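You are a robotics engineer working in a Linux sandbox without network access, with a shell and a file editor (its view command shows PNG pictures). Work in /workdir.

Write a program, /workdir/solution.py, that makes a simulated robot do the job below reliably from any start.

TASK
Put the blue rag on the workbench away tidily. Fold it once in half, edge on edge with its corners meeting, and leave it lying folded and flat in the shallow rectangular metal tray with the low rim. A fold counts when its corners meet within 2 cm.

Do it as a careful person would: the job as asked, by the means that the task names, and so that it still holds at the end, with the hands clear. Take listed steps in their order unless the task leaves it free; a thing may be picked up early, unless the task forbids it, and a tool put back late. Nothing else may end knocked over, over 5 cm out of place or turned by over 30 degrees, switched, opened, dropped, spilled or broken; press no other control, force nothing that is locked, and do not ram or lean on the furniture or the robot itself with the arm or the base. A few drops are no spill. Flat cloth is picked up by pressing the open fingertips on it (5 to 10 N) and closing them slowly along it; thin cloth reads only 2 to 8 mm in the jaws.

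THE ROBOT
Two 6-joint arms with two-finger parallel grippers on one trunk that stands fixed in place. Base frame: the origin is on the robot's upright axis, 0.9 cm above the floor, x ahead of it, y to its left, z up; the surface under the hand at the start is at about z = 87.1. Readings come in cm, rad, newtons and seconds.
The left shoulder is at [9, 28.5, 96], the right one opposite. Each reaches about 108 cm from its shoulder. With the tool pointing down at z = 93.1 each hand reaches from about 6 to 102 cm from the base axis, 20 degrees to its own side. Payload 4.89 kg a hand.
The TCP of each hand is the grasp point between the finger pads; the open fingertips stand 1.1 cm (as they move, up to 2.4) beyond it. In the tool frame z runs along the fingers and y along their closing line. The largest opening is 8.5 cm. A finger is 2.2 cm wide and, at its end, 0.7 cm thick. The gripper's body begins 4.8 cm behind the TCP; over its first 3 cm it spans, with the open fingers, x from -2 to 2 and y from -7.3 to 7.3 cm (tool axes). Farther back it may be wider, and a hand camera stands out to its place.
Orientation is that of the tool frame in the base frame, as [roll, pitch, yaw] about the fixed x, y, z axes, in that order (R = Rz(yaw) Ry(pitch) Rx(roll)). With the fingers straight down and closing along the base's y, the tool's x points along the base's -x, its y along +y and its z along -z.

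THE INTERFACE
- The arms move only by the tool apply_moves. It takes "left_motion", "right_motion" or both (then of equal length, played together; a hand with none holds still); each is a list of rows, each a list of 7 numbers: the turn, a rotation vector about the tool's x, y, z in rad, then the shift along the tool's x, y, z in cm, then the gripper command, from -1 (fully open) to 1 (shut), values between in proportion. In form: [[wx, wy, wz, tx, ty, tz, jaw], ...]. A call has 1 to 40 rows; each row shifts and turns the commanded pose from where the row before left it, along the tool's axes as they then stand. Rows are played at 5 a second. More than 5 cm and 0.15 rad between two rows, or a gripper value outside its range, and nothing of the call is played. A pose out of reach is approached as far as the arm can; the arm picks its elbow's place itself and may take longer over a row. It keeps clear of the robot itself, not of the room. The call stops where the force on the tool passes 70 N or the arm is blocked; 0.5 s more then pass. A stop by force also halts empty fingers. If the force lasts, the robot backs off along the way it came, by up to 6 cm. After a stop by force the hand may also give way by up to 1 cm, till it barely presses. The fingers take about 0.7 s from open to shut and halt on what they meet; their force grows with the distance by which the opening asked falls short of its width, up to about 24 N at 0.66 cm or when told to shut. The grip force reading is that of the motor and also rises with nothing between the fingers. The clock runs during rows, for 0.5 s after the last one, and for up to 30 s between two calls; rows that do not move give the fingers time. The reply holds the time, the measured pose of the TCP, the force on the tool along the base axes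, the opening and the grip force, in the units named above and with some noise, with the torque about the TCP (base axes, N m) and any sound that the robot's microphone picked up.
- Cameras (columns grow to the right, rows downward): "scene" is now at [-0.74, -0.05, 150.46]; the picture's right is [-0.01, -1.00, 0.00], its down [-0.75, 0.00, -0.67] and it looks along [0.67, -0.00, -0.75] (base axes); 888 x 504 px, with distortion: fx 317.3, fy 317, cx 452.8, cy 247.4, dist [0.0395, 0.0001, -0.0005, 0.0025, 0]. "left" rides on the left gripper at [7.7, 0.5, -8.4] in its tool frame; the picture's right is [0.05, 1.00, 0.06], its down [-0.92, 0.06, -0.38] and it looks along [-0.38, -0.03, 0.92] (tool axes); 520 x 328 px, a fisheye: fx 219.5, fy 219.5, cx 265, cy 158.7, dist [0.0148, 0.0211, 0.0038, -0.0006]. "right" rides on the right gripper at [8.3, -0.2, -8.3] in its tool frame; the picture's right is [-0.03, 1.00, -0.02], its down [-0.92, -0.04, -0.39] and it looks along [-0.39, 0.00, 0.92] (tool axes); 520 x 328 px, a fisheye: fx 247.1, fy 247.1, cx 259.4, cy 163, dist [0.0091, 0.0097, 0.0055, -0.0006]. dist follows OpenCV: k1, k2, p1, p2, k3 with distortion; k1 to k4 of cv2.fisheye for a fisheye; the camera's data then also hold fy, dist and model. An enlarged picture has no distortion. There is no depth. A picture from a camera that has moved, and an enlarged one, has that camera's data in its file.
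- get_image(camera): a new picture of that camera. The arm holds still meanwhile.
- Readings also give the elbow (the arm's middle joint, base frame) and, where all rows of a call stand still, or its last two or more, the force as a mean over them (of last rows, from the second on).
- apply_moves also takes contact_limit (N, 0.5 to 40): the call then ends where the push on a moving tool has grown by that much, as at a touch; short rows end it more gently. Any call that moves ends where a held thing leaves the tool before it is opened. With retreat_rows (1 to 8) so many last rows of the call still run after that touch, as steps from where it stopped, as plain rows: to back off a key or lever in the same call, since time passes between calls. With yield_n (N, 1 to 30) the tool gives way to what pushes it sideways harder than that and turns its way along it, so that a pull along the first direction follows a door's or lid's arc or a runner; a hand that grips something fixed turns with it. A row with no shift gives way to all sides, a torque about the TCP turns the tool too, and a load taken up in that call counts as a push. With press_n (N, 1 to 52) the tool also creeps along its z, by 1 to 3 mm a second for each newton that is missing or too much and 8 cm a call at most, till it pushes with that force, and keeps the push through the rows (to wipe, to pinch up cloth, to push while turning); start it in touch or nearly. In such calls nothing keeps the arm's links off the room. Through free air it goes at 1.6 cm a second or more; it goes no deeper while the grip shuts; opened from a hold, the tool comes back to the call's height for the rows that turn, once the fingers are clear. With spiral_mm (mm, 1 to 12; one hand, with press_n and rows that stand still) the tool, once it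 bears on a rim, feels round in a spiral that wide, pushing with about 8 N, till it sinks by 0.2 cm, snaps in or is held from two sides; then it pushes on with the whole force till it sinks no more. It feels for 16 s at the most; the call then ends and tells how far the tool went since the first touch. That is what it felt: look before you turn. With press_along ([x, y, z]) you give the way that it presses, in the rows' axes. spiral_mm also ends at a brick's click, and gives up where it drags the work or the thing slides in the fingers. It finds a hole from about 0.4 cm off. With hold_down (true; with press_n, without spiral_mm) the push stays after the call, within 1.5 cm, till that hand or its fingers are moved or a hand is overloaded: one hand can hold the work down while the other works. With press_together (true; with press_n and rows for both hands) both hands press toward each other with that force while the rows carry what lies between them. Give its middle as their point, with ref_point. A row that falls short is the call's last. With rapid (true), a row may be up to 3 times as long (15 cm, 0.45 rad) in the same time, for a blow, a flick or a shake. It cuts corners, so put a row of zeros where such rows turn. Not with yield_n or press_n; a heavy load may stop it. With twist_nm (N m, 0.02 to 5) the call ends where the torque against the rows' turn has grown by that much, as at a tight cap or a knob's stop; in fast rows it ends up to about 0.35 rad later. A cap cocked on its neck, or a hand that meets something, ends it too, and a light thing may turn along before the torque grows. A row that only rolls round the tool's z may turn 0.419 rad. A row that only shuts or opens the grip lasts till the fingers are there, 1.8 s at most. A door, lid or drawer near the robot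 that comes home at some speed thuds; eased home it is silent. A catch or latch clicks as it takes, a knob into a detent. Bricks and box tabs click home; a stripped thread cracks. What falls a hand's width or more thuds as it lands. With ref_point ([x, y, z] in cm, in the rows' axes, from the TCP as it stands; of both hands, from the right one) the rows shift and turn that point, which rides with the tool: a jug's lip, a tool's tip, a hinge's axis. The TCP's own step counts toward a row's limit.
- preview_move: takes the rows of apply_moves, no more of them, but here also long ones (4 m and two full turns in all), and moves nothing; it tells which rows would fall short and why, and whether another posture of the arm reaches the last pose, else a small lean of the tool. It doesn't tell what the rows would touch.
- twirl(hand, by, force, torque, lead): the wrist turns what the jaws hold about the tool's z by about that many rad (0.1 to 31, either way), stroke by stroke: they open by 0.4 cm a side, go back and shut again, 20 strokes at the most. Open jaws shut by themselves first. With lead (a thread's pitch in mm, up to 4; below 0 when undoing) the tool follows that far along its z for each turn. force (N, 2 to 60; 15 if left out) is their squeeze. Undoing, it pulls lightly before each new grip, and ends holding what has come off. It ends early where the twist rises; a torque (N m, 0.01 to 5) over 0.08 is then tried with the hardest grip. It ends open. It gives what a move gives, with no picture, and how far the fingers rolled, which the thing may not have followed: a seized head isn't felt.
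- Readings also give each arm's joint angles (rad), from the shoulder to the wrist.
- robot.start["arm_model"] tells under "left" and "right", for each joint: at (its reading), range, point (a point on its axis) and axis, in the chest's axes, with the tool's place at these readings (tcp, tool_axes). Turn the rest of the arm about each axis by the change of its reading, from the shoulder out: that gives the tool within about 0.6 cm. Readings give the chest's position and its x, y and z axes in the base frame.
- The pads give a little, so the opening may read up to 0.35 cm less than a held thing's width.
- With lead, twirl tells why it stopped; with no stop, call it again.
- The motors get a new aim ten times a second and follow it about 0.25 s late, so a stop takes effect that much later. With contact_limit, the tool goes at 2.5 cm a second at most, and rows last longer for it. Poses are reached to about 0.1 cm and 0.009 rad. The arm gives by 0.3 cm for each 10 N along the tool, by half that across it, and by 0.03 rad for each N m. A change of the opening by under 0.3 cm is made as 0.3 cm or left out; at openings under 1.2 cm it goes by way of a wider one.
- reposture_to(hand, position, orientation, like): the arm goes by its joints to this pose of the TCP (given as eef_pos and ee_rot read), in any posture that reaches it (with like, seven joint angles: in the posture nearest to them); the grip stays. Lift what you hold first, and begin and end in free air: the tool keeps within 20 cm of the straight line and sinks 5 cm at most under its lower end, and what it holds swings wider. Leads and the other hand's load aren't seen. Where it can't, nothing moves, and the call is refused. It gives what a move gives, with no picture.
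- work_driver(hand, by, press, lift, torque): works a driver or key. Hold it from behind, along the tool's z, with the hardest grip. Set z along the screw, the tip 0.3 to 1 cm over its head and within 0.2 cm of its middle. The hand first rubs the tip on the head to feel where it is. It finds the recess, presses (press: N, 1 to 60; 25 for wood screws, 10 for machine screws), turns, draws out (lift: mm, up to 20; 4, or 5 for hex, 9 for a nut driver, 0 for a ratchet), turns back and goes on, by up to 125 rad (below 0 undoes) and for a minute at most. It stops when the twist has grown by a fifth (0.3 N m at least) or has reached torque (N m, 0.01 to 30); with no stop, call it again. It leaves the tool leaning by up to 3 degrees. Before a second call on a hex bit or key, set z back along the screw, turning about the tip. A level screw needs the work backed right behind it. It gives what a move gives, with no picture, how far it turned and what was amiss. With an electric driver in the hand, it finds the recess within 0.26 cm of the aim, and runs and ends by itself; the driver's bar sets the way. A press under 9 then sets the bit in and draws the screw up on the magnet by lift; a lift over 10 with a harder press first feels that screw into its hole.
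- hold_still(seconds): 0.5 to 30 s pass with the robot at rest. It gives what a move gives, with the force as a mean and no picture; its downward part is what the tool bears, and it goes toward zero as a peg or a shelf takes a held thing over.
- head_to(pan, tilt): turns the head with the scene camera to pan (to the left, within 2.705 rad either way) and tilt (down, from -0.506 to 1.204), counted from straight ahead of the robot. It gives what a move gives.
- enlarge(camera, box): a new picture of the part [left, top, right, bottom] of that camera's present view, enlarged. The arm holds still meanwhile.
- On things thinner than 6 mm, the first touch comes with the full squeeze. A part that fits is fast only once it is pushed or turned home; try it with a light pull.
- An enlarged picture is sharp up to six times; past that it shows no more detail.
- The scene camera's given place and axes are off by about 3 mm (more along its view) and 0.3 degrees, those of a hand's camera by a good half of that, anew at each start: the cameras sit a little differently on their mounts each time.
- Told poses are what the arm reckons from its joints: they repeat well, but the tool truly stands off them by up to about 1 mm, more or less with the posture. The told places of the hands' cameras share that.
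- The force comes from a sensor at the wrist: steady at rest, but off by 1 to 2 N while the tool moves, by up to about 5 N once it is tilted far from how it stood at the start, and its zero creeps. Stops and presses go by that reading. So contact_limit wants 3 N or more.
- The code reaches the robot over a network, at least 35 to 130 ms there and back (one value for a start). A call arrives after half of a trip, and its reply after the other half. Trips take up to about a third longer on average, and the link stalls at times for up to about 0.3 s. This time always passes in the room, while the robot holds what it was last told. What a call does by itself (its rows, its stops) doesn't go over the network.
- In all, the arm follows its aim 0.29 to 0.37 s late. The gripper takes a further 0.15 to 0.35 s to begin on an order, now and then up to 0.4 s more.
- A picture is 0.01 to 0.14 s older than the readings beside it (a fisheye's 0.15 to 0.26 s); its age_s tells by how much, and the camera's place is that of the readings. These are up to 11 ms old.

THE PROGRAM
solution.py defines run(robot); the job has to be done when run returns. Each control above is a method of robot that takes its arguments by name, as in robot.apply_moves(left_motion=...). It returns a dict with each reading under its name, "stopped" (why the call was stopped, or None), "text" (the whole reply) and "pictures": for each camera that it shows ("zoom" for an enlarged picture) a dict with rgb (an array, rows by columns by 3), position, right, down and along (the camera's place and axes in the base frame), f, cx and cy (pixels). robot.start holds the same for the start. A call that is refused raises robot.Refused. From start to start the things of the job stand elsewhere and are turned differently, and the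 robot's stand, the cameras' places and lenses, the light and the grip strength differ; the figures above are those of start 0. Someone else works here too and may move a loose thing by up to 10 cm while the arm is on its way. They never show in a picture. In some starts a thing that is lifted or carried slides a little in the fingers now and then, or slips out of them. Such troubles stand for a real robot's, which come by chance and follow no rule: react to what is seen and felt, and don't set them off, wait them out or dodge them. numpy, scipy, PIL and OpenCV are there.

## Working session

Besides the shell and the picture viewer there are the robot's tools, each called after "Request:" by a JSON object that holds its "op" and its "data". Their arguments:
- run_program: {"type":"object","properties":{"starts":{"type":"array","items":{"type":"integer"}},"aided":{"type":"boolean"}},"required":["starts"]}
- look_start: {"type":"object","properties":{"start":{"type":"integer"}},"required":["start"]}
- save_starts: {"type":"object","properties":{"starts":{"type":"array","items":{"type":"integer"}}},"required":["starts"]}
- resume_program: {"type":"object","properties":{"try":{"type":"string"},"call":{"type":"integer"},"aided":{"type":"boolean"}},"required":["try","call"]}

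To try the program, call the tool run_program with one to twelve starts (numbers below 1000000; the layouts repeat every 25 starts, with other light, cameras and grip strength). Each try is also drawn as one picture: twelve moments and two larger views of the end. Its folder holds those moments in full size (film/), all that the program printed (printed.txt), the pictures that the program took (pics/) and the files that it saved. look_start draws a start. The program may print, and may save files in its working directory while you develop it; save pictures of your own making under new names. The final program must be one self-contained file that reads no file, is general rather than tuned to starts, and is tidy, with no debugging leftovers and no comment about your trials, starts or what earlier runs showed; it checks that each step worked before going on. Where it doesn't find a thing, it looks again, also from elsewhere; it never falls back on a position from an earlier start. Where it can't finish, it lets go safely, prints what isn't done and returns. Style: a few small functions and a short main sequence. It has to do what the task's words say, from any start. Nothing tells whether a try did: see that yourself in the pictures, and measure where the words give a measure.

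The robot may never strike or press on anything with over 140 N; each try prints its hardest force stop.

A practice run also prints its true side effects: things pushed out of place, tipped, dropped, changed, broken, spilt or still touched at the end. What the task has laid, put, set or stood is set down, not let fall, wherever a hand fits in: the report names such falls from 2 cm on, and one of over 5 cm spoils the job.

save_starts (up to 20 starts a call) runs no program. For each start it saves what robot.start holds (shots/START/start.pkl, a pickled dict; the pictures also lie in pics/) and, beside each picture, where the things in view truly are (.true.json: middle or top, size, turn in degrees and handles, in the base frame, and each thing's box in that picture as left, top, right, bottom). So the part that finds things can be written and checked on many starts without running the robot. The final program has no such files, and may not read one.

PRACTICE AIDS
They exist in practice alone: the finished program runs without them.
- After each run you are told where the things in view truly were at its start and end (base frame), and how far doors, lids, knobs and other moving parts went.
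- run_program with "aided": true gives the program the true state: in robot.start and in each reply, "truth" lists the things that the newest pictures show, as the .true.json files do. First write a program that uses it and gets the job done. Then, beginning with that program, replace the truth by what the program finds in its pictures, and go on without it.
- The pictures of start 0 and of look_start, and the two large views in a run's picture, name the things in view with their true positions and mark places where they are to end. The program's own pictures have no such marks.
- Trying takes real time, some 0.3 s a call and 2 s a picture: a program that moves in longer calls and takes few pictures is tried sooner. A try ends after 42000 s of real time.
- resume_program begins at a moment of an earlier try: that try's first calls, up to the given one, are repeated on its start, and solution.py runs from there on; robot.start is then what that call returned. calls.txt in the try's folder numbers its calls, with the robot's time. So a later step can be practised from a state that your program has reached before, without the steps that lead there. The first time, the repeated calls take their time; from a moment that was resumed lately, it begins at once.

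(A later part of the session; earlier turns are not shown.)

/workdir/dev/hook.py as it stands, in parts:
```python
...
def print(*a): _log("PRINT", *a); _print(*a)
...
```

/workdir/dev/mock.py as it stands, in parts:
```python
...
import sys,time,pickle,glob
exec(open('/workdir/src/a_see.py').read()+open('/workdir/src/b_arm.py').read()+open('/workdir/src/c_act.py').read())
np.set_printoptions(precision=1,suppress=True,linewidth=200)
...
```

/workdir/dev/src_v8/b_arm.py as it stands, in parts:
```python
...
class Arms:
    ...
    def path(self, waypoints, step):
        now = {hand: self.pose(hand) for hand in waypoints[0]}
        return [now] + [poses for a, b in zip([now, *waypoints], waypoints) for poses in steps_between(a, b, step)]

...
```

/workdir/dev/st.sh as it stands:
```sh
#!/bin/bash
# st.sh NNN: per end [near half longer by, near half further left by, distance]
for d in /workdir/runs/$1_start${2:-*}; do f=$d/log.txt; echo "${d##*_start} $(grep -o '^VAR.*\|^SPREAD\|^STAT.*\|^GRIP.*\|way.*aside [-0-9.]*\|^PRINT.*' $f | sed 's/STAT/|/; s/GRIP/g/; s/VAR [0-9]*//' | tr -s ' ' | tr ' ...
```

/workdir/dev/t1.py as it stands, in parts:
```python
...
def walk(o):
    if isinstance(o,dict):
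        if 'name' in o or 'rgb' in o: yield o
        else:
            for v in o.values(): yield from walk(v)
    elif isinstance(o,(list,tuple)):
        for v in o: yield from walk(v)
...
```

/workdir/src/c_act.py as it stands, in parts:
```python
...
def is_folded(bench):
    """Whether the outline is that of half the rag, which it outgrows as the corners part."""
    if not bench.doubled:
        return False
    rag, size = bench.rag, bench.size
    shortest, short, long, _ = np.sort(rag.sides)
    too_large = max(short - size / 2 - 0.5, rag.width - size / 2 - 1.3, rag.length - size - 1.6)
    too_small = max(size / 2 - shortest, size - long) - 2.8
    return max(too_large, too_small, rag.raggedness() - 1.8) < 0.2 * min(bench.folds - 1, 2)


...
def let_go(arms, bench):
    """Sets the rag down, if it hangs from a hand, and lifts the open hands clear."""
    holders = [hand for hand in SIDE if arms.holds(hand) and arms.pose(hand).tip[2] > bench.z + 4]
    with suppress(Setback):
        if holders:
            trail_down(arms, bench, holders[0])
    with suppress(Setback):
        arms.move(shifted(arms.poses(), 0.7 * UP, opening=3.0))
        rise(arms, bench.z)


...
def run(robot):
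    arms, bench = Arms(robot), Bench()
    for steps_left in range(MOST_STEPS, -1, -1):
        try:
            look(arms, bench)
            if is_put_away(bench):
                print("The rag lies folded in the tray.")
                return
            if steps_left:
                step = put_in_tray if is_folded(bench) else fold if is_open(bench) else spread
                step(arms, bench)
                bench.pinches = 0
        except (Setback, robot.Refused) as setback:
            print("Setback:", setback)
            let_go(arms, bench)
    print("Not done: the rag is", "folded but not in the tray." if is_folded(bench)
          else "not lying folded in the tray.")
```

```bash
cd /workdir; dev/st.sh 026 | sed 's/SPREAD/S/g; s/PRINT//g; s/The rag lies folded in the tray.//; s/way [-0-9]* aside [-0-9.]*//g' | tr -s ' '| cut -c1-330; grep -v "^rag_pictures\|^find_tray\|^misfit\|^look $\|BRUSH" runs/026_start280/log.txt | grep -B8 "^PRINT Setback" | cut -c1-190; grep "^PINCH\|^look c" runs/026_start280/log.txt | cut -c1-90
```

```text
201 g 0.2 0.31 | L [ 0. -0.4 0.4] R [ 0. -0.5 0.5] h1.2 g 0.2 0.25 | L [ 0.5 -0.9 1. ] R [-0. -1. 1.] h1.1 box 25.1x12.5 rag1.0 margin 1.6 
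275 g 0.17 0.25 | L [ 0.1 -0.3 0.4] R [ 0. -0.3 0.4] h1.5 g 0.17 0.17 | L [ 0.2 -0.6 0.6] R [ 0. -0.7 0.7] h1.0 box 24.8x12.6 rag0.8 margin 1.5 
277 S g 0.2 0.15 g 0.15 0.29 | L [ 0.1 -0.5 0.5] R [-0.1 -0.3 0.4] h1.0 g 0.15 0.15 | L [ 0.3 -1. 1. ] R [ 0. -0.7 0.8] h0.7 box 24.8x12.5 rag0.9 margin 1.7 
278 g 0.2 0.2 | L [-0.2 -0.3 0.4] R [-0.4 -0.3 0.5] h1.6 g 0.2 0.2 | L [ 0.1 -0.6 0.6] R [-0.1 -0.6 0.6] h1.0 box 25.0x12.7 rag0.9 margin 1.4 
279 S g 0.24 0.29 g 0.4 0.4 | L [ 0.1 -0.2 0.2] R [-0.3 -0.2 0.5] h1.5 g 0.19 0.19 | L [ 0.2 -0.4 0.5] R [ 0. -0.5 0.6] h0.9 box 24.5x12.0 rag0.9 margin 1.8 
280 S g 0.22 0.15 g 0.15 0.15 | L [ 0.6 -0.5 0.8] R [ 0.4 -0.3 0.5] h1.2 g 0.15 0.11 Setback: the rag slipped out | L [ 0.6 -1.2 1.4] R [-0.6 -1. 1.2] h1.0 S Setback: the fingers caught no cloth | L [ 0.4 -0.9 1.1] R [-0.6 -1.2 1.4] h1.3 box 24.8x12.2 rag1.0 margin 1.2 
281 g 0.16 0.16 | L [ 0.8 -0.5 1. ] R [ 0.4 -0.6 0.7] h2.0 g 0.16 0.16 | L [ 1.1 -0.9 1.4] R [ 0.1 -0.9 0.9] h0.9 box 24.7x12.2 rag1.0 margin 1.2 
282 S g 0.2 0.2 g 0.2 0.2 | L [ 0.1 -0.5 0.6] R [-0.1 -0.4 0.5] h1.5 g 0.2 0.15 | L [ 0.6 -1. 1.2] R [-0.2 -0.9 0.9] h1.0 box 24.8x12.3 rag0.9 margin 1.7 
283 g 0.15 0.24 | L [ 0.2 -0.5 0.5] R [-0.1 -0.5 0.5] h1.0 g 0.15 0.15 | L [ 0.4 -0.9 0.9] R [ 0.4 -0.9 1. ] h0.8 box 24.9x12.6 rag0.9 margin 1.6 
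285 S g 0.2 0.2 g 0.2 0.4 | L [ 0. -0.7 0.9] R [-0.2 -0.6 0.7] h1.4 g 0.2 0.2 | L [ 0.3 -1.1 1.2] R [-0.1 -1. 1. ] h0.9 box 24.9x12.3 rag0.9 margin 1.3 
286 g 0.19 0.15 | L [-1. -0.1 1. ] R [-0.4 0. 0.4] h1.9 g 0.15 0.15 | L [-0.9 -0.1 0.9] R [-0.1 -0.2 0.2] h1.1 box 24.4x13.0 rag0.9 margin 1.7 
287 S g 0.14 0.14 g 0.25 0.14 | L [-0.2 0.1 0.2] R [-0.2 -0.8 0.8] h1.4 g 0.14 0.14 | L [ 0.3 -0.3 0.5] R [-0. -1. 1.] h1.0 box 25.1x12.5 rag1.0 margin 1.5 
  67 TRUE [[64.3, -12.1, 88.8], [64.5, -11.7, 88.6], [64.4, 12.2, 88.7], [63.8, 11.6, 88.9]] h0.9 0.48 MEET [0.5 0.9]
GRIP 0.15 0.11
  68 t=114.0 n=29  l[56.16, -19.71, 105.7] F[-0.5 -0.4 -0.2] w0.15 g67.7 r[52.37, -38.94, 105.78] F[-0.8  0.8  0.2] w0.11 g67.6
  68 TRUE [[52.2, -42.2, 93.1], [51.5, -40.6, 91.7], [56.6, -17.9, 92.5], [56.2, -18.9, 92.5]] h12.4 0.11 MEET [2.2 1.1]
  69 TRUE [[52.3, -42.3, 93.2], [51.7, -40.7, 91.7], [56.8, -17.9, 92.5], [56.5, -19.0, 92.5]] h12.4 0.12 MEET [2.3 1.1]
  70 TRUE [[52.4, -42.3, 93.2], [51.8, -40.7, 91.7], [56.7, -17.9, 92.5], [56.3, -18.9, 92.5]] h12.4 0.12 MEET [2.3 1.1]
  71 t=119.9 n=22  l[74.79, -22.84, 92.19] F[ 0.  -0.3 -0.5] w0.15 g68.0 r[71.94, -42.63, 92.16] F[-0.7 -2.4  0.1] w0.07 g67.6
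  71 TRUE [[60.1, -43.7, 89.3], [59.8, -42.6, 89.5], [65.3, -19.3, 89.2], [64.4, -20.5, 89.2]] h1.5 0.51 MEET [1.2 1.5]
PRINT Setback: the rag slipped out
--
SPREAD
PINCH [ 64.  -32.2] yaw -0.20 span 18.8 tilt 0.0
  83 t=135.1 n=4  l[65.93, -21.39, 109.05] F[-0.2 -0.4  0. ] w2.74 g0.0 r[61.9, -42.73, 109.02] F[-0.6  0.1  0.4] w2.74 g0.0
  84 t=136.9 n=5  l[66.05, -21.56, 93.92] F[-0.5  0.2 -0.6] w2.74 g0.1 r[61.82, -42.57, 94.03] F[-0.3 -0.5  0.4] w2.74 g0.0
  85 t=139.2 n=13 {'contact_limit': 4} l[66.12, -21.61, 91.75] F[-0.7 -0.4 -0.6] w2.74 g0.1 r[61.86, -42.69, 91.86] F[-0.2  0.3  0.6] w2.74 g0.0
  85 TRUE [[60.1, -43.7, 89.3], [59.7, -42.6, 89.5], [65.3, -19.3, 89.2], [64.5, -20.4, 89.3]] h1.0 0.52 MEET [1.2 1.4]
  88 t=142.7 n=12 {'press_n': 8} l[65.86, -22.86, 91.42] F[-0.2  2.   8.8] w0.41 g12.1 r[62.09, -41.39, 91.48] F[-0.4 -1.5  7.7] w0.0 g54.8
  88 TRUE [[60.4, -42.9, 89.1], [59.9, -41.8, 88.9], [64.9, -21.7, 88.9], [64.2, -22.4, 89.8]] h1.5 0.48 MEET [1.2 1.3]
PRINT Setback: the fingers caught no cloth
look c[75.  2.] A457 sides[26.2 11.8 23.2 23.7] box 24.5x24.3 rag2.0 skew6.5 ang[ 82 131  
PINCH [65.9 -0.8] yaw 0.09 span 17.9 tilt 0.0
look c[72.9  0.5] A542 sides[23.1 23.3 22.9 23.2] box 24.4x24.0 rag1.0 skew0.0 ang[83 95 9
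PINCH [72.7  0.1] yaw -0.02 span 19.2 tilt 0.0
look c[70.   0.4] A264 sides[11.6 23.5 11.4 23.3] box 24.5x11.9 rag0.4 skew1.7 ang[92 91 8
PINCH [74.7  0.9] yaw 0.01 span 19.5 tilt 0.0
look c[ 67.7 -32.5] A281 sides[11.4 23.7 11.  23.6] box 25.5x12.5 rag1.1 skew1.0 ang[97 92
PINCH [ 64.  -32.2] yaw -0.20 span 18.8 tilt 0.0
look c[ 67.6 -32.7] A264 sides[11.4 23.6 11.1 21.1] box 24.8x12.2 rag1.0 skew2.3 ang[ 94  
```

```bash
cd /workdir && python3 - <<'E'
import re,glob,numpy as np,collections
np.set_printoptions(precision=2,suppress=True,linewidth=200)
empty=collections.Counter(); allw=collections.Counter(); O=[]; F=[]
for f in sorted(glob.glob('runs/01[4-9]_*/log.txt')+glob.glob('runs/02*/log.txt')):
    L=open(f).read().split('\n'); nsp=0; nf=0; last=None
    for l in L:
        W=[float(w) for w in re.findall(r' w([-0-9.]+) g',l)]
        if "'contact_limit': 3" in l: empty.update(W)
        else: allw.update(w for w in W if w<.12)
        if l.startswith('SPREAD'): nsp+=1
        if l.startswith('look c') and 'box' in l:
            s=np.sort(np.array(re.search(r'sides\[([^]]*)\]',l).group(1).split(),float)); bx=[float(x) for x in re.search(r'box ([0-9.]+)x([0-9.]+)',l).groups()]; last=[*s,*bx,float(re.search(r'rag([0-9.]+)',l).group(1))]
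        if l.startswith('FOLD') and last:
            nf+=1
            if nf==1 and nsp<3: O.append([nsp,*last])
        if l.startswith('STAT') and last and nf==1 and f[5:8]>='020' and '209' not in f:
            S=[np.array(x.split(),float) for x in re.findall(r'\[([^]]*)\]',l)]; F.append([max(S[0][2],S[1][2]),max(abs(S[0][1]),abs(S[1][1])),*last])
print('empty',sorted(empty.items())); print('other',sorted(allw.items()))
O=np.array(O); F=np.array(F)
for m in (O[:,0]==0,O[:,0]>0): print(m.sum(),'\n',np.percentile(O[m][:,1:],[0,10,50,90,100],axis=0))
print('folded gap shear sides length width rag\n',np.percentile(F[F[:,0]<1.7],[0,10,50,90,100],axis=0)); print(F[F[:,0]>=1.7]); print(np.polyfit(F[:,1],F[:,6],1))
E
```

```text
empty [(0.0, 182)]
other [(0.0, 440), (0.04, 2), (0.07, 1), (0.08, 6), (0.09, 2), (0.11, 47)]
58 
 [[22.3  22.4  22.7  23.2  24.1  23.6   0.9 ]
 [22.87 23.   23.2  23.3  24.4  23.9   0.9 ]
 [23.3  23.3  23.5  23.7  24.7  24.3   1.  ]
 [23.6  23.7  23.8  23.93 25.   24.8   1.  ]
 [23.7  23.9  24.1  24.1  25.1  24.9   1.1 ]]
34 
 [[21.6  22.3  22.8  22.9  24.   23.5   0.8 ]
 [22.06 22.53 23.   23.1  24.1  23.73  0.9 ]
 [22.6  23.   23.15 23.35 24.4  24.    1.1 ]
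 [22.9  23.2  23.4  23.6  24.77 24.2   1.3 ]
 [23.2  23.4  23.4  23.8  25.   24.5   1.4 ]]
folded gap shear sides length width rag
 [[ 0.4   0.1   9.3  10.9  21.1  22.7  23.7  11.6   0.4 ]
 [ 0.5   0.3  10.9  11.3  22.9  23.3  24.   11.8   0.4 ]
 [ 0.9   0.5  11.35 11.5  23.3  23.7  24.5  12.2   0.8 ]
 [ 1.3   1.   11.6  11.8  23.8  24.1  25.   12.61  1.  ]
 [ 1.6   1.3  11.9  11.9  24.2  24.7  25.5  13.    1.3 ]]
[[ 3.7  2.  11.9 12.1 23.3 23.4 26.  13.1  2.2]
 [ 2.2  1.1 10.6 12.  22.5 23.3 23.9 12.5  1. ]]
[ 0.67 24.09]
```

```bash
cd /workdir && python3 - <<'E'
import sys; sys.path.insert(0,'dev'); from ed import Ed
with Ed('src/c_act.py') as e: e.rep('rag.length - size - 1.6','rag.length - size - 2.0')
with Ed('src/b_arm.py') as e: e.rep('> 0.07','> 0.02')
E
sed -n '1,22p' src/c_act.py; sed -n '/^def edge_grips/,$p' src/c_act.py
```

```text
# ---------------------------------------------------------------- looking

@dataclass
class Bench:
    """What has been learnt about this workbench and what was last seen on it."""
    z: float = BENCH_HEIGHTS.mean()   # height of its top
    spot: np.ndarray = None           # where the rag first lay, so there is room to work on it
    size: float = RAG_SIZE            # the rag's side
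    rag_place: np.ndarray = None      # where to look for the rag first
    views: list = None                # the latest close-ups of the rag
    rag: Rag = None
    tray: Tray = None
    obstacles: np.ndarray = None
    lead: tuple = (0.0, 0.0)          # the way in which the rag was last drawn out
    grip: "Grip" = None               # how it was last held
    doubled: bool = False             # whether it was last laid down by its midline
    pinches: int = 0                  # since a step last went through
    spreads: int = 0                  # since the last fold
    folds: int = 0


def viewing_pose(hand, target, z, aside=0.0):
def edge_grips(bench):
    """Grips at two corners that may be the ends of one edge: (doubt, grip, way to the rag's body)."""
    rag, size, doubts = bench.rag, bench.size, corner_doubts(bench)
    for i, j in permutations(doubts, 2):
        ends = rag.outline[[i, j]]
        between = np.roll(rag.outline, -i, axis=0)[:(j - i) % len(rag.outline) + 1]
        bend = np.abs((between - ends[0]) @ unit(left_of(ends[1] - ends[0]))).max()
        doubt = doubts[i] + doubts[j] + abs(dist(*ends) - size) + max(0, bend - 1)
        for way, tilt in ((1, 0.0), (-1, 0.35)) if 14 < dist(*ends) < size + 1.5 and bend < 7 else ():
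            grip = Grip.between(*ends[::way], inset=2.9, tilt=tilt).advanced(way * (1.2 - tilt))
            yield doubt + 0.8 * abs(grip.yaw) + way * (1.2 if bench.spreads else -0.35), grip, way


def corner_grips(bench):
    """Grips of one hand at one corner, for a rag that shows no whole edge; not twice in a row."""
    outline, again = bench.rag.outline, bench.grip is not None and len(bench.grip.hands) == 1
    for (k, doubt), hand in product(corner_doubts(bench).items(), SIDE):
        inward = unit(outline.take([k - 12, k + 12], axis=0, mode="wrap").mean(axis=0) - outline[k])
        grip = Grip(outline[k] + 2.2 * inward, heading(inward * np.sign(inward[0])), 0, hands=(hand,))
        yield doubt + (20 if again else 8) - 0.01 * SIDE[hand] * outline[k, 1], grip, 0


def spread(arms, bench):
    """Lifts the rag by its likeliest corners and lays it down more open."""
    for _, grip, way in sorted([*edge_grips(bench), *corner_grips(bench)], key=lambda option: option[0]):
        if can_pinch(bench, grip):
            break
    else:
        raise Setback("no corner of the rag can be taken")
    pinch(arms, bench, grip)
    if way:
        lay_out(arms, bench, grip, way)
    else:
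        trail_down(arms, bench, *grip.hands)
        let_go(arms, bench)
    bench.spreads += 1


def lay_out(arms, bench, grip, way):
    """Hangs the rag from two neighbouring corners, so that it falls open, and lays it on its free spot.

    Held by its far edge it is drawn up over the bench's front edge, which combs out a tucked corner.
    """
    z, size = bench.z, bench.size
    bench.rag_place, bench.lead, bench.doubled = bench.spot - 2.5 * AHEAD, -way * AHEAD, False
    end = replace(grip, place=bench.rag_place, yaw=0.0).advanced(way * (1 - size / 2))
    if way > 0:
        points = ((18, size + 1.5, 0), (size + 1, size - 0.5, 0.5), (12, size - 11.5, 0.5),
                  (2.5, 3, 0.2), (0, 0.7, 0))
    else:
        points = ((-size - 11, size + 1.5, 0), (-size - 11, 11, -0.5), (-18, 5, -0.5),
                  (-2.5, 3, -0.2), (0, 1, 0))
    carry(arms, grip.advanced(3 * way).at(z + 10),
          *grip.advanced(6 * way).swing(end.advanced(points[0][0]), z + points[0][1]), step=2)
    carry(arms, *(end.advanced(ahead).at(z + up, tilt) for ahead, up, tilt in points))
    touch_down(arms, bench, end, 0, heights=(0.7,))
    unpinch(arms, end)
    rise(arms, z)


# ---------------------------------------------------------------- folding and putting away

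@dataclass
class Landing:
    """A way to lay the doubled rag down: hems first, then paid out and towed into place."""
    over: Grip     # above the middle of that place
    way: int       # whether the hands then go forward or backward
    aside: float   # they come down so far to one side, and draw in once they are low
    tow: float = 5.5

    def waypoints(self, bench):
        hang, tow, tilt = bench.size / 2 - 1.2, max(self.tow, 1.2 * abs(self.aside)), 0.3
        points = [(-3 - tow, hang + 4.3, 0, 1), (-2 - tow, hang + 1.8, 0.2, 1), (1.5 - tow, hang - 1.2, tilt, 1),
                  (hang - 0.5 - tow, 3.3, tilt, 1), (hang, 1.2, tilt, 0)]
        hems = self.over.advanced(-self.way * (hang / 2 + 0.7))
        return [hems.advanced(self.way * on).at(bench.z + up, -self.way * tilt, aside=part * self.aside)
                for on, up, tilt, part in points]

    def clearance(self, poses, bench):
        """How near the grippers and the rag that trails from them are to the tall things."""
        left, right = (poses[hand].tip for hand in SIDE)
        beyond, hang = 2.5 * unit(left - right), bench.size / 2 - 1.2
        drop = min(hang, left[2] - bench.z)
        fall = at_height(self.way * direction(self.over.yaw) * (drop - hang), -drop)
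        crease = np.linspace(left + beyond, right - beyond, 12)
        return clearance(bench, poses, *((top, top + fall, 0.5) for top in crease))

    def cost(self, bench):
        wanted = self.waypoints(bench)
        found = list(takewhile(bool, map(eased, wanted)))
        if len(found) < len(wanted):
            return np.inf
        leaning = max((a[hand].rotation.inv() * b[hand].rotation).magnitude()
                      for a, b in zip(wanted, found) for hand in SIDE)
        nearest = min(self.clearance(poses, bench)
                      for a, b in zip(found, found[1:]) for poses in steps_between(a, b, 1.5))
        turned_over = self.way * self.over.scoop < 0
        return leaning + 0.1 * (abs(self.over.yaw) + abs(self.aside)) + 0.5 * turned_over + max(0, 1.8 - nearest)


def plan_landing(grip, bench):
    """The landing that keeps clear of the tall things with the least leaning and towing."""
    yaws = [heading(sign * left_of(bench.tray.axis)) for sign in (1, -1)]
    landings = [Landing(replace(grip, place=bench.tray.centre, yaw=yaw), way, aside)
                for yaw, way, aside in product(yaws, (1, -1), np.arange(-6, 7, 1.5)) if -1.2 < yaw < 2.4]
    best = min(landings, key=lambda landing: landing.cost(bench))
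    if best.cost(bench) > 3.5:
        raise Setback("there is no clear way into the tray")
    return best


def bench_landing(grip, bench):
    """A landing on the rag's free spot, with the side up that will be up in the tray."""
    over = replace(grip, place=bench.spot - bench.size / 4 * AHEAD, yaw=0.0)
    way = plan_landing(grip, bench).way
    return Landing(over, way, aside=0, tow=13 if way > 0 else 7)


def line_grip(bench, lines):
    """A grip across both ends of the first of these lines that the hands can take, or None."""
    grips = (Grip.between(*ends, inset, twist=-np.pi / 2)
             for inset in (2.0, 3.5) for line in lines for ends in permutations(line))
    return next((grip for grip in grips if can_pinch(bench, grip)), None)


def approach(arms, bench, grip, landing):
    """Brings the hanging rag to where its landing begins; returns the grip as it stands there."""
    start = np.mean([pose.tip for pose in landing.waypoints(bench)[0].values()], axis=0)
    there = replace(landing.over, place=start[:2])
    carry(arms, *grip.swing(there, start[2]), step=2)
    return there


def lay_down(arms, bench, landing, pat=False):
    """Lands the doubled rag, lets go of its crease and, if asked, pats that flat."""
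    bench.rag_place, bench.doubled = landing.over.place, True
    bench.lead = landing.way * direction(landing.over.yaw)
    carry(arms, *landing.waypoints(bench))
    poses, on = arms.poses(), at_height(bench.lead, 0)
    arms.go(shifted(poses, 0.3 * on + 0.6 * UP, GAPE))
    arms.go(shifted(poses, 1.3 * on + 4 * UP, GAPE), step=1.8)
    if pat:
        arms.go(shifted(poses, 4 * UP))
        arms.move(shifted(poses, -0.8 * UP), step=0.4, contact_limit=3)
    rise(arms, bench.z)
    arms.go(replace(landing.over, place=bench.spot, yaw=0.0).at(bench.z + 25, opening=WIDEST))


def fold(arms, bench):
    """Lifts the rag by its midline, so that the halves hang together, and lays them on the bench."""
    grip = line_grip(bench, bench.rag.midlines())
    if not grip:
        return spread(arms, bench)
    landing = bench_landing(grip, bench)
    pinch(arms, bench, grip.advanced(0.1))
    if not bench.folds:
        bench.size = find_rag(bench.views, bench.z + CLOTH).sides.max() + 0.4
    approach(arms, bench, grip, landing)
    lay_down(arms, bench, landing)
    bench.folds, bench.spreads = bench.folds + 1, 0


def put_in_tray(arms, bench):
    """Carries the folded rag by its crease to the tray, which it follows if that has moved."""
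    quad, bite = bench.rag.quad, 1.1 + 0.3 * min(bench.pinches, 3)
    grip = line_grip(bench, [quad[np.argsort(quad @ bench.lead)[2:]] - bite * bench.lead])
    if not grip:
        return spread(arms, bench)
    grip.scoop = np.sign(bench.lead @ direction(grip.yaw))
    landing = plan_landing(grip, bench)
    pinch(arms, bench, grip)
    for looks_left in (2, 1, 0):
        grip = approach(arms, bench, grip, landing)
        tray = looks_left and glimpse_tray(arms, bench.z)
        if not tray or tray.matches(bench.tray):
            break
        bench.tray = tray
        landing = plan_landing(grip, bench)
    lay_down(arms, bench, landing, pat=True)


# ---------------------------------------------------------------- the job

def run(robot):
    arms, bench = Arms(robot), Bench()
    for steps_left in range(MOST_STEPS, -1, -1):
        try:
            look(arms, bench)
            if is_put_away(bench):
                print("The rag lies folded in the tray.")
                return
            if steps_left:
                step = put_in_tray if is_folded(bench) else fold if is_open(bench) else spread
                step(arms, bench)
                bench.pinches = 0
        except (Setback, robot.Refused) as setback:
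            print("Setback:", setback)
            let_go(arms, bench)
    print("Not done: the rag is", "folded but not in the tray." if is_folded(bench)
          else "not lying folded in the tray.")
```

```bash
cd /workdir && sed -i 's/with suppress(Setback):/with suppress(Setback, arms.robot.Refused):/' src/c_act.py && dev/build.sh && python3 dev/dry.py | sed 's/.*\]//' | cut -c1-4 | tr '\n' ' '; python3 - <<'E'
import ast,re
s=open('/workdir/solution.py').read(); t=ast.parse(s)
names=[n.name for n in ast.walk(t) if isinstance(n,(ast.FunctionDef,ast.ClassDef))]+[a.asname or a.name for n in ast.walk(t) if isinstance(n,(ast.Import,ast.ImportFrom)) for a in n.names]+re.findall(r'^([A-Z_]+) =',s,re.M)
print('unused:',[n for n in names if len(re.findall(r'\b'+n+r'\b',s))<2], len(s.split('\n')),'lines', re.findall(r'open\(|truth|P\[|_log',s))
E
rm -rf dev/src_v9; cp -r src dev/src_v9
```

```text
 ok   ok   ok   ok   ok   ok   ok   ok   ok   ok   ok  unused: [] 939 lines ['open(', 'open(']
```

Request:
{"op": "run_program", "data": {"starts": [13,14,15,16,17,18,19,20,21,22,23,24]}}

```text
start 13: the program ran to its end; ended at 146 s after 86 calls; force stops 0; side effects: none; picture: runs/027_start13/film.png
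truly, at the start (base frame, cm): blue rag middle [73.5, 1.1, 87.8], its own corners [[61.0, -11.1, 87.7], [73.3, 1.7, 87.9], [86.9, 10.6, 87.7], [63.1, 13.0, 87.8]], 86% lying open; hatch lid pan top [67.3, -31.5, 87.8], turned 65.0 degrees; rough welded bracket middle [67.3, 38.8, 88.3], turned -29.0 degrees; hatch lid pan middle [67.3, -31.5, 88.4], turned 65.0 degrees; rough welded bracket middle [73.0, 50.0, 88.3], turned 28.0 degrees; sander switch middle [86.2, 44.2, 91.9], turned to -0.0 degrees (shut 0.0, open 36.0)
truly, at the end (base frame, cm): blue rag middle [66.7, -31.7, 88.2], its own corners [[56.1, -40.7, 88.3], [56.5, -40.4, 88.1], [66.8, -18.9, 88.4], [65.8, -19.2, 88.6]], 52% lying open; hatch lid pan top [67.3, -31.5, 87.8], turned 65.0 degrees; hatch lid pan middle [67.3, -31.5, 88.4], turned 65.0 degrees
truly, parts that move: sander switch turns from 0 (shut) to 36 (open) degrees: -0 at the start, -0 to -0 on the way, -0 at the end; sanding disc turns from 0 (shut) to 360 (open) degrees: 0 at the start, 0 to 0 on the way, 0 at the end; parts scale tare button slides from 0 (shut) to 2 (open) mm: -0 at the start, -0 to -0 on the way, -0 at the end; right workbench drawer slides from 0 (shut) to 385 (open) mm: 0 at the start, 0 to 0 on the way, 0 at the end
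The rag lies folded in the tray.

start 14: the program ran to its end; ended at 196 s after 109 calls; force stops 0; side effects: none; picture: runs/027_start14/film.png
truly, at the start (base frame, cm): blue rag middle [75.0, 5.5, 87.8], its own corners [[62.9, -6.8, 87.6], [86.0, -1.2, 87.6], [84.3, 9.0, 88.0], [63.5, 17.3, 87.7]], 86% lying open; hatch lid pan top [75.5, -24.1, 87.7], turned 11.0 degrees; rough welded bracket middle [68.0, 42.7, 88.2], turned 11.0 degrees; hatch lid pan middle [75.5, -24.1, 88.3], turned 11.0 degrees; rough welded bracket middle [64.3, 56.2, 88.2], turned 38.0 degrees; parts scale tare button middle [88.9, 24.0, 89.4], slid to -0.0 (shut 0.0, open 0.2); sander switch middle [78.7, 50.7, 91.8], turned to -0.0 degrees (shut 0.0, open 36.0)
truly, at the end (base frame, cm): blue rag middle [75.1, -23.6, 88.2], its own corners [[85.8, -16.1, 88.5], [62.9, -20.3, 88.6], [62.5, -20.5, 88.8], [85.5, -15.6, 88.2]], 53% lying open; hatch lid pan top [75.5, -24.1, 87.7], turned 11.0 degrees; hatch lid pan middle [75.5, -24.1, 88.3], turned 11.0 degrees; hand brush middle [99.7, -16.9, 91.4], turned 7.0 degrees; parts bin middle [101.5, -0.9, 93.8], turned -94.0 degrees
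truly, parts that move: parts scale tare button slides from 0 (shut) to 2 (open) mm: -0 at the start, -0 to -0 on the way, -0 at the end; sander switch turns from 0 (shut) to 36 (open) degrees: -0 at the start, -0 to -0 on the way, -0 at the end; sanding disc turns from 0 (shut) to 360 (open) degrees: 0 at the start, 0 to 0 on the way, 0 at the end; right workbench drawer slides from 0 (shut) to 385 (open) mm: 0 at the start, 0 to 0 on the way, 0 at the end
The rag lies folded in the tray.

start 15: the program ran to its end; ended at 115 s after 67 calls; force stops 0; side effects: none; picture: runs/027_start15/film.png
truly, at the start (base frame, cm): blue rag middle [74.9, 5.1, 88.1], its own corners [[63.6, -8.3, 88.1], [87.4, -6.5, 88.1], [85.7, 17.6, 88.1], [61.9, 15.8, 88.2]], 100% lying open; hatch lid pan top [70.7, -27.7, 88.2], turned -163.0 degrees; hatch lid pan middle [70.7, -27.7, 88.8], turned -163.0 degrees; rough welded bracket middle [72.5, 41.4, 88.7], turned -30.0 degrees; sander switch middle [81.9, 49.3, 92.3], turned to -0.0 degrees (shut 0.0, open 36.0); sanding disc middle [92.4, 50.4, 100.5], turned to 0.0 degrees (shut 0.0, open 360.0); rough welded bracket middle [63.6, 63.0, 88.7], turned -43.0 degrees; hand brush middle [101.4, -17.3, 91.9], turned 6.0 degrees; right workbench drawer middle [79.5, 4.7, 74.2], slid to 0.0 (shut 0.0, open 38.5)
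truly, at the end (base frame, cm): blue rag middle [71.1, -27.9, 88.6], its own corners [[85.1, -29.8, 88.6], [84.1, -29.9, 88.5], [61.0, -36.5, 88.7], [61.9, -36.7, 88.8]], 52% lying open; hatch lid pan top [70.7, -27.7, 88.2], turned -163.0 degrees; hatch lid pan middle [70.7, -27.7, 88.8], turned -163.0 degrees
truly, parts that move: sander switch turns from 0 (shut) to 36 (open) degrees: -0 at the start, -0 to -0 on the way, -0 at the end; sanding disc turns from 0 (shut) to 360 (open) degrees: 0 at the start, 0 to 0 on the way, 0 at the end; right workbench drawer slides from 0 (shut) to 385 (open) mm: 0 at the start, 0 to 0 on the way, 0 at the end; parts scale tare button slides from 0 (shut) to 2 (open) mm: -0 at the start, -0 to -0 on the way, -0 at the end
The rag lies folded in the tray.

start 16: the program ran to its end; ended at 637 s after 425 calls; force stops 0; side effects: none; picture: runs/027_start16/film.png
truly, at the start (base frame, cm): blue rag middle [71.7, 14.0, 88.5], its own corners [[62.2, -0.6, 88.4], [85.5, 4.6, 88.4], [80.2, 27.6, 88.4], [58.0, 23.1, 88.5]], 99% lying open; hatch lid pan top [65.2, -19.9, 88.5], turned 79.0 degrees; hatch lid pan middle [65.2, -19.9, 89.1], turned 79.0 degrees; rough welded bracket middle [58.1, 55.2, 89.0], turned 16.0 degrees; sander switch middle [75.0, 58.2, 92.6], turned to -0.0 degrees (shut 0.0, open 36.0); sanding disc middle [85.4, 60.2, 100.8], turned to 0.0 degrees (shut 0.0, open 360.0); parts scale middle [95.1, 32.5, 89.2], turned -24.0 degrees; rough welded bracket middle [58.8, 72.4, 89.0], turned 58.0 degrees; parts scale tare button middle [96.5, 22.4, 90.2], slid to -0.0 (shut 0.0, open 0.2); right workbench drawer middle [76.6, 13.6, 74.5], slid to 0.0 (shut 0.0, open 38.5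)
truly, at the end (base frame, cm): blue rag middle [75.7, 13.3, 88.7], its own corners [[71.1, 0.1, 88.4], [69.1, 3.5, 89.0], [73.5, 25.5, 88.6], [68.4, 21.8, 88.4]], 49% lying open; hatch lid pan top [65.2, -19.9, 88.5], turned 79.0 degrees; parts scale tare button middle [96.5, 22.4, 90.2], slid to -0.0 (shut 0.0, open 0.2); parts scale middle [95.1, 32.5, 89.2], turned -24.0 degrees; hatch lid pan middle [65.2, -19.9, 89.1], turned 79.0 degrees; hand brush middle [100.4, -7.4, 92.2], turned 11.0 degrees; sanding disc middle [85.4, 60.2, 100.8], turned to 0.0 degrees (shut 0.0, open 360.0); parts bin middle [102.6, 8.0, 94.6], turned -83.0 degrees; sander switch middle [75.0, 58.2, 92.6], turned to -0.0 degrees (shut 0.0, open 36.0)
truly, parts that move: sander switch turns from 0 (shut) to 36 (open) degrees: -0 at the start, -0 to -0 on the way, -0 at the end; sanding disc turns from 0 (shut) to 360 (open) degrees: 0 at the start, 0 to 0 on the way, 0 at the end; parts scale tare button slides from 0 (shut) to 2 (open) mm: -0 at the start, -0 to -0 on the way, -0 at the end; right workbench drawer slides from 0 (shut) to 385 (open) mm: 0 at the start, 0 to 0 on the way, 0 at the end
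Not done: the rag is not lying folded in the tray.

start 17: the program ran to its end; ended at 125 s after 82 calls; force stops 0; side effects: none; picture: runs/027_start17/film.png
truly, at the start (base frame, cm): blue rag middle [74.9, 0.5, 88.3], its own corners [[62.0, -11.1, 88.2], [84.5, -12.6, 88.3], [87.6, 10.9, 88.2], [63.8, 13.0, 88.3]], 100% lying open; hatch lid pan top [68.5, -26.4, 88.3], turned -95.0 degrees; hatch lid pan middle [68.5, -26.4, 88.9], turned -95.0 degrees; rough welded bracket middle [76.3, 41.5, 88.8], turned 35.0 degrees; rough welded bracket middle [70.2, 56.8, 88.8], turned -28.0 degrees; sander switch middle [87.4, 43.8, 92.4], turned to -0.0 degrees (shut 0.0, open 36.0); sanding disc middle [98.0, 43.6, 100.6], turned to 0.0 degrees (shut 0.0, open 360.0)
truly, at the end (base frame, cm): blue rag middle [68.2, -27.0, 88.8], its own corners [[62.4, -39.5, 88.6], [61.5, -38.4, 88.6], [63.3, -14.7, 88.8], [63.4, -16.1, 88.8]], 54% lying open; hatch lid pan top [68.6, -26.0, 88.3], turned -95.0 degrees; hatch lid pan middle [68.6, -26.0, 88.9], turned -95.0 degrees
truly, parts that move: sander switch turns from 0 (shut) to 36 (open) degrees: -0 at the start, -0 to -0 on the way, -0 at the end; sanding disc turns from 0 (shut) to 360 (open) degrees: 0 at the start, 0 to 0 on the way, 0 at the end; parts scale tare button slides from 0 (shut) to 2 (open) mm: -0 at the start, -0 to -0 on the way, -0 at the end; right workbench drawer slides from 0 (shut) to 385 (open) mm: 0 at the start, 0 to 0 on the way, 0 at the end
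Setback: the fingers caught no cloth
The rag lies folded in the tray.

start 18: the program ran to its end; ended at 115 s after 71 calls; force stops 0; side effects: none; picture: runs/027_start18/film.png
truly, at the start (base frame, cm): blue rag middle [75.6, -6.5, 87.7], its own corners [[62.8, -18.5, 87.7], [86.7, -19.4, 87.7], [87.9, 4.7, 87.7], [64.0, 5.7, 87.7]], 100% lying open; hatch lid pan top [64.8, -35.0, 87.8], turned -88.0 degrees; rough welded bracket middle [70.0, 38.2, 88.2], turned -10.0 degrees; sander switch middle [87.9, 36.6, 91.9], turned to -0.0 degrees (shut 0.0, open 36.0); hatch lid pan middle [64.8, -35.0, 88.4], turned -88.0 degrees; rough welded bracket middle [73.3, 52.1, 88.2], turned 2.0 degrees; sanding disc middle [98.5, 36.4, 100.1], turned to 0.0 degrees (shut 0.0, open 360.0)
truly, at the end (base frame, cm): blue rag middle [64.6, -35.4, 88.1], its own corners [[59.2, -48.3, 88.2], [59.5, -47.8, 88.1], [58.7, -23.8, 88.2], [58.2, -24.2, 88.4]], 52% lying open; hatch lid pan top [64.8, -35.0, 87.8], turned -88.0 degrees; hatch lid pan middle [64.8, -35.0, 88.4], turned -88.0 degrees
truly, parts that move: sander switch turns from 0 (shut) to 36 (open) degrees: -0 at the start, -0 to -0 on the way, -0 at the end; sanding disc turns from 0 (shut) to 360 (open) degrees: 0 at the start, 0 to 0 on the way, 0 at the end; parts scale tare button slides from 0 (shut) to 2 (open) mm: -0 at the start, -0 to -0 on the way, -0 at the end; right workbench drawer slides from 0 (shut) to 385 (open) mm: 0 at the start, 0 to 0 on the way, 0 at the end
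The rag lies folded in the tray.

start 19: the program ran to its end; ended at 147 s after 86 calls; force stops 0; side effects: none; picture: runs/027_start19/film.png
truly, at the start (base frame, cm): blue rag middle [74.0, 7.6, 89.4], its own corners [[63.6, -6.1, 89.1], [87.2, -2.2, 89.1], [77.7, 18.8, 89.1], [62.0, 18.0, 89.1]], 91% lying open; hatch lid pan top [71.1, -22.7, 89.2], turned -88.0 degrees; rough welded bracket middle [65.5, 44.0, 89.6], turned 36.0 degrees; sander switch middle [82.5, 51.2, 93.3], turned to -0.0 degrees (shut 0.0, open 36.0); rough welded bracket middle [64.8, 63.6, 89.6], turned -43.0 degrees; hatch lid pan middle [71.1, -22.7, 89.8], turned -88.0 degrees; sanding disc middle [93.1, 52.1, 101.5], turned to 0.0 degrees (shut 0.0, open 360.0); parts scale tare button middle [91.8, 20.7, 90.9], slid to -0.0 (shut 0.0, open 0.2)
truly, at the end (base frame, cm): blue rag middle [70.7, -22.9, 89.6], its own corners [[65.4, -35.4, 89.7], [65.2, -35.2, 89.5], [64.9, -11.1, 89.9], [64.9, -12.4, 89.9]], 51% lying open; hatch lid pan top [71.1, -22.7, 89.2], turned -88.0 degrees; hatch lid pan middle [71.1, -22.7, 89.8], turned -88.0 degrees; hand brush middle [100.9, -18.7, 92.9], turned 5.0 degrees
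truly, parts that move: sander switch turns from 0 (shut) to 36 (open) degrees: -0 at the start, -0 to -0 on the way, -0 at the end; sanding disc turns from 0 (shut) to 360 (open) degrees: 0 at the start, 0 to 0 on the way, 0 at the end; parts scale tare button slides from 0 (shut) to 2 (open) mm: -0 at the start, -0 to -0 on the way, -0 at the end; right workbench drawer slides from 0 (shut) to 385 (open) mm: 0 at the start, 0 to 0 on the way, 0 at the end
The rag lies folded in the tray.

start 20: the program ran to its end; ended at 106 s after 69 calls; force stops 0; side effects: none; picture: runs/027_start20/film.png
truly, at the start (base frame, cm): blue rag middle [72.8, -5.6, 88.0], its own corners [[59.7, -17.2, 88.0], [83.5, -18.8, 88.0], [85.4, 5.2, 88.0], [61.6, 6.9, 88.1]], 100% lying open; hatch lid pan top [62.8, -38.4, 88.1], turned -36.0 degrees; hatch lid pan middle [62.8, -38.4, 88.7], turned -36.0 degrees; rough welded bracket middle [68.3, 38.2, 88.6], turned 2.0 degrees; hand brush middle [97.9, -30.0, 91.8], turned -3.0 degrees; parts bin middle [99.0, -15.8, 94.2], turned -81.0 degrees; right workbench drawer middle [77.4, -6.6, 74.1], slid to 0.0 (shut 0.0, open 38.5); sander switch middle [86.3, 37.1, 92.2], turned to -0.0 degrees (shut 0.0, open 36.0)
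truly, at the end (base frame, cm): blue rag middle [62.7, -38.1, 88.5], its own corners [[76.6, -40.9, 88.4], [75.8, -40.3, 88.6], [55.9, -26.8, 88.4], [57.1, -26.7, 88.4]], 53% lying open; hatch lid pan top [62.8, -38.4, 88.1], turned -36.0 degrees; hatch lid pan middle [62.8, -38.4, 88.7], turned -36.0 degrees
truly, parts that move: right workbench drawer slides from 0 (shut) to 385 (open) mm: 0 at the start, 0 to 0 on the way, 0 at the end; sander switch turns from 0 (shut) to 36 (open) degrees: -0 at the start, -0 to -0 on the way, -0 at the end; sanding disc turns from 0 (shut) to 360 (open) degrees: 0 at the start, 0 to 0 on the way, 0 at the end; parts scale tare button slides from 0 (shut) to 2 (open) mm: -0 at the start, -0 to -0 on the way, -0 at the end
The rag lies folded in the tray.

start 21: the program ran to its end; ended at 101 s after 65 calls; force stops 0; side effects: none; picture: runs/027_start21/film.png
truly, at the start (base frame, cm): blue rag middle [74.8, 3.8, 87.5], its own corners [[63.7, -9.5, 87.5], [87.5, -7.6, 87.5], [85.2, 16.3, 87.5], [62.0, 14.4, 87.5]], 100% lying open; hatch lid pan top [74.7, -27.0, 87.5], turned -1.0 degrees; rough welded bracket middle [71.0, 44.6, 88.0], turned 76.0 degrees; hatch lid pan middle [74.7, -27.0, 88.2], turned -1.0 degrees; sander switch middle [82.2, 47.9, 91.6], turned to -0.0 degrees (shut 0.0, open 36.0); sanding disc middle [92.8, 49.0, 99.9], turned to 0.0 degrees (shut 0.0, open 360.0); rough welded bracket middle [70.5, 62.5, 88.0], turned -26.0 degrees; parts scale tare button middle [94.8, 16.7, 89.3], slid to -0.0 (shut 0.0, open 0.2)
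truly, at the end (base frame, cm): blue rag middle [74.7, -26.9, 88.1], its own corners [[87.5, -21.7, 87.9], [87.2, -21.6, 88.0], [63.1, -21.0, 88.1], [63.4, -20.9, 87.9]], 52% lying open; hatch lid pan top [74.7, -27.0, 87.5], turned -1.0 degrees; hatch lid pan middle [74.7, -27.0, 88.2], turned -1.0 degrees; hand brush middle [99.3, -16.9, 91.3], turned 6.0 degrees
truly, parts that move: sander switch turns from 0 (shut) to 36 (open) degrees: -0 at the start, -0 to -0 on the way, -0 at the end; sanding disc turns from 0 (shut) to 360 (open) degrees: 0 at the start, 0 to 0 on the way, 0 at the end; parts scale tare button slides from 0 (shut) to 2 (open) mm: -0 at the start, -0 to -0 on the way, -0 at the end; right workbench drawer slides from 0 (shut) to 385 (open) mm: 0 at the start, 0 to 0 on the way, 0 at the end
The rag lies folded in the tray.

start 22: the program ran to its end; ended at 145 s after 86 calls; force stops 0; side effects: none; picture: runs/027_start22/film.png
truly, at the start (base frame, cm): blue rag middle [72.7, -0.8, 87.9], its own corners [[62.9, -14.2, 88.2], [84.3, -12.6, 87.9], [83.7, 11.6, 87.8], [59.9, 9.7, 87.9]], 98% lying open; hatch lid pan top [71.1, -29.4, 87.9], turned -9.0 degrees; rough welded bracket middle [73.1, 38.6, 88.4], turned -12.0 degrees; hatch lid pan middle [71.1, -29.4, 88.6], turned -9.0 degrees; sander switch middle [82.2, 43.4, 92.0], turned to -0.0 degrees (shut 0.0, open 36.0); rough welded bracket middle [71.6, 56.6, 88.4], turned -26.0 degrees; sanding disc middle [92.8, 43.9, 100.3], turned to 0.0 degrees (shut 0.0, open 360.0); parts scale tare button middle [93.3, 22.2, 89.7], slid to -0.0 (shut 0.0, open 0.2); hand brush middle [97.7, -20.9, 91.6], turned 2.0 degrees; parts scale middle [102.9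, 18.9, 88.7], turned -142.0 degrees
truly, at the end (base frame, cm): blue rag middle [70.8, -29.1, 88.5], its own corners [[84.1, -25.5, 88.4], [83.6, -25.2, 88.8], [59.8, -21.9, 88.7], [60.7, -21.8, 88.6]], 52% lying open; hatch lid pan top [71.1, -29.4, 87.9], turned -9.0 degrees; hatch lid pan middle [71.1, -29.4, 88.6], turned -9.0 degrees; hand brush middle [97.7, -20.9, 91.6], turned 2.0 degrees
truly, parts that move: sander switch turns from 0 (shut) to 36 (open) degrees: -0 at the start, -0 to -0 on the way, -0 at the end; sanding disc turns from 0 (shut) to 360 (open) degrees: 0 at the start, 0 to 0 on the way, 0 at the end; parts scale tare button slides from 0 (shut) to 2 (open) mm: -0 at the start, -0 to -0 on the way, -0 at the end; right workbench drawer slides from 0 (shut) to 385 (open) mm: 0 at the start, 0 to 0 on the way, 0 at the end
The rag lies folded in the tray.

start 23: the program ran to its end; ended at 157 s after 87 calls; force stops 0; side effects: none; picture: runs/027_start23/film.png
truly, at the start (base frame, cm): blue rag middle [74.2, 17.1, 87.5], its own corners [[68.3, 16.6, 87.4], [87.4, 6.3, 87.4], [83.5, 30.2, 87.3], [60.1, 25.6, 87.4]], 89% lying open; hatch lid pan top [74.2, -14.0, 87.4], turned 110.0 degrees; rough welded bracket middle [58.4, 54.9, 87.9], turned 0.0 degrees; hatch lid pan middle [74.2, -14.0, 88.0], turned 110.0 degrees; sander switch middle [77.0, 61.5, 91.5], turned to -0.0 degrees (shut 0.0, open 36.0); rough welded bracket middle [58.1, 73.7, 87.9], turned 71.0 degrees
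truly, at the end (base frame, cm): blue rag middle [73.7, -14.4, 87.9], its own corners [[72.7, -28.3, 88.1], [72.5, -27.5, 87.9], [64.4, -5.5, 88.2], [64.6, -5.6, 88.4]], 52% lying open; hatch lid pan top [74.2, -14.0, 87.4], turned 110.0 degrees; hatch lid pan middle [74.2, -14.0, 88.0], turned 110.0 degrees; hand brush middle [102.9, -7.6, 91.1], turned 11.0 degrees; parts bin middle [103.8, 6.5, 93.5], turned -68.0 degrees
truly, parts that move: sander switch turns from 0 (shut) to 36 (open) degrees: -0 at the start, -0 to -0 on the way, -0 at the end; parts scale tare button slides from 0 (shut) to 2 (open) mm: -0 at the start, -0 to -0 on the way, -0 at the end; sanding disc turns from 0 (shut) to 360 (open) degrees: 0 at the start, 0 to 0 on the way, 0 at the end; right workbench drawer slides from 0 (shut) to 385 (open) mm: 0 at the start, 0 to 0 on the way, 0 at the end
The rag lies folded in the tray.

start 24: the program ran to its end; ended at 109 s after 65 calls; force stops 0; side effects: none; picture: runs/027_start24/film.png
truly, at the start (base frame, cm): blue rag middle [79.3, 6.0, 87.4], its own corners [[67.8, -7.2, 87.4], [91.7, -5.8, 87.5], [90.4, 18.3, 87.4], [66.6, 16.9, 87.5]], 100% lying open; hatch lid pan top [78.4, -23.2, 87.5], turned -87.0 degrees; rough welded bracket middle [75.8, 43.8, 88.0], turned -29.0 degrees; hatch lid pan middle [78.4, -23.2, 88.2], turned -87.0 degrees; rough welded bracket middle [68.9, 58.4, 88.0], turned -13.0 degrees
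truly, at the end (base frame, cm): blue rag middle [77.6, -23.5, 88.0], its own corners [[72.2, -36.4, 88.0], [72.5, -35.9, 87.8], [71.7, -11.8, 88.1], [71.1, -12.3, 88.3]], 52% lying open; hatch lid pan top [78.4, -23.2, 87.5], turned -87.0 degrees; hatch lid pan middle [78.4, -23.2, 88.2], turned -87.0 degrees; hand brush middle [105.5, -19.5, 91.2], turned 5.0 degrees
truly, parts that move: sanding disc turns from 0 (shut) to 360 (open) degrees: 0 at the start, 0 to 0 on the way, 0 at the end; sander switch turns from 0 (shut) to 36 (open) degrees: -0 at the start, -0 to -0 on the way, -0 at the end; parts scale tare button slides from 0 (shut) to 2 (open) mm: -0 at the start, -0 to -0 on the way, -0 at the end; right workbench drawer slides from 0 (shut) to 385 (open) mm: 0 at the start, 0 to 0 on the way, 0 at the end
The rag lies folded in the tray.
```

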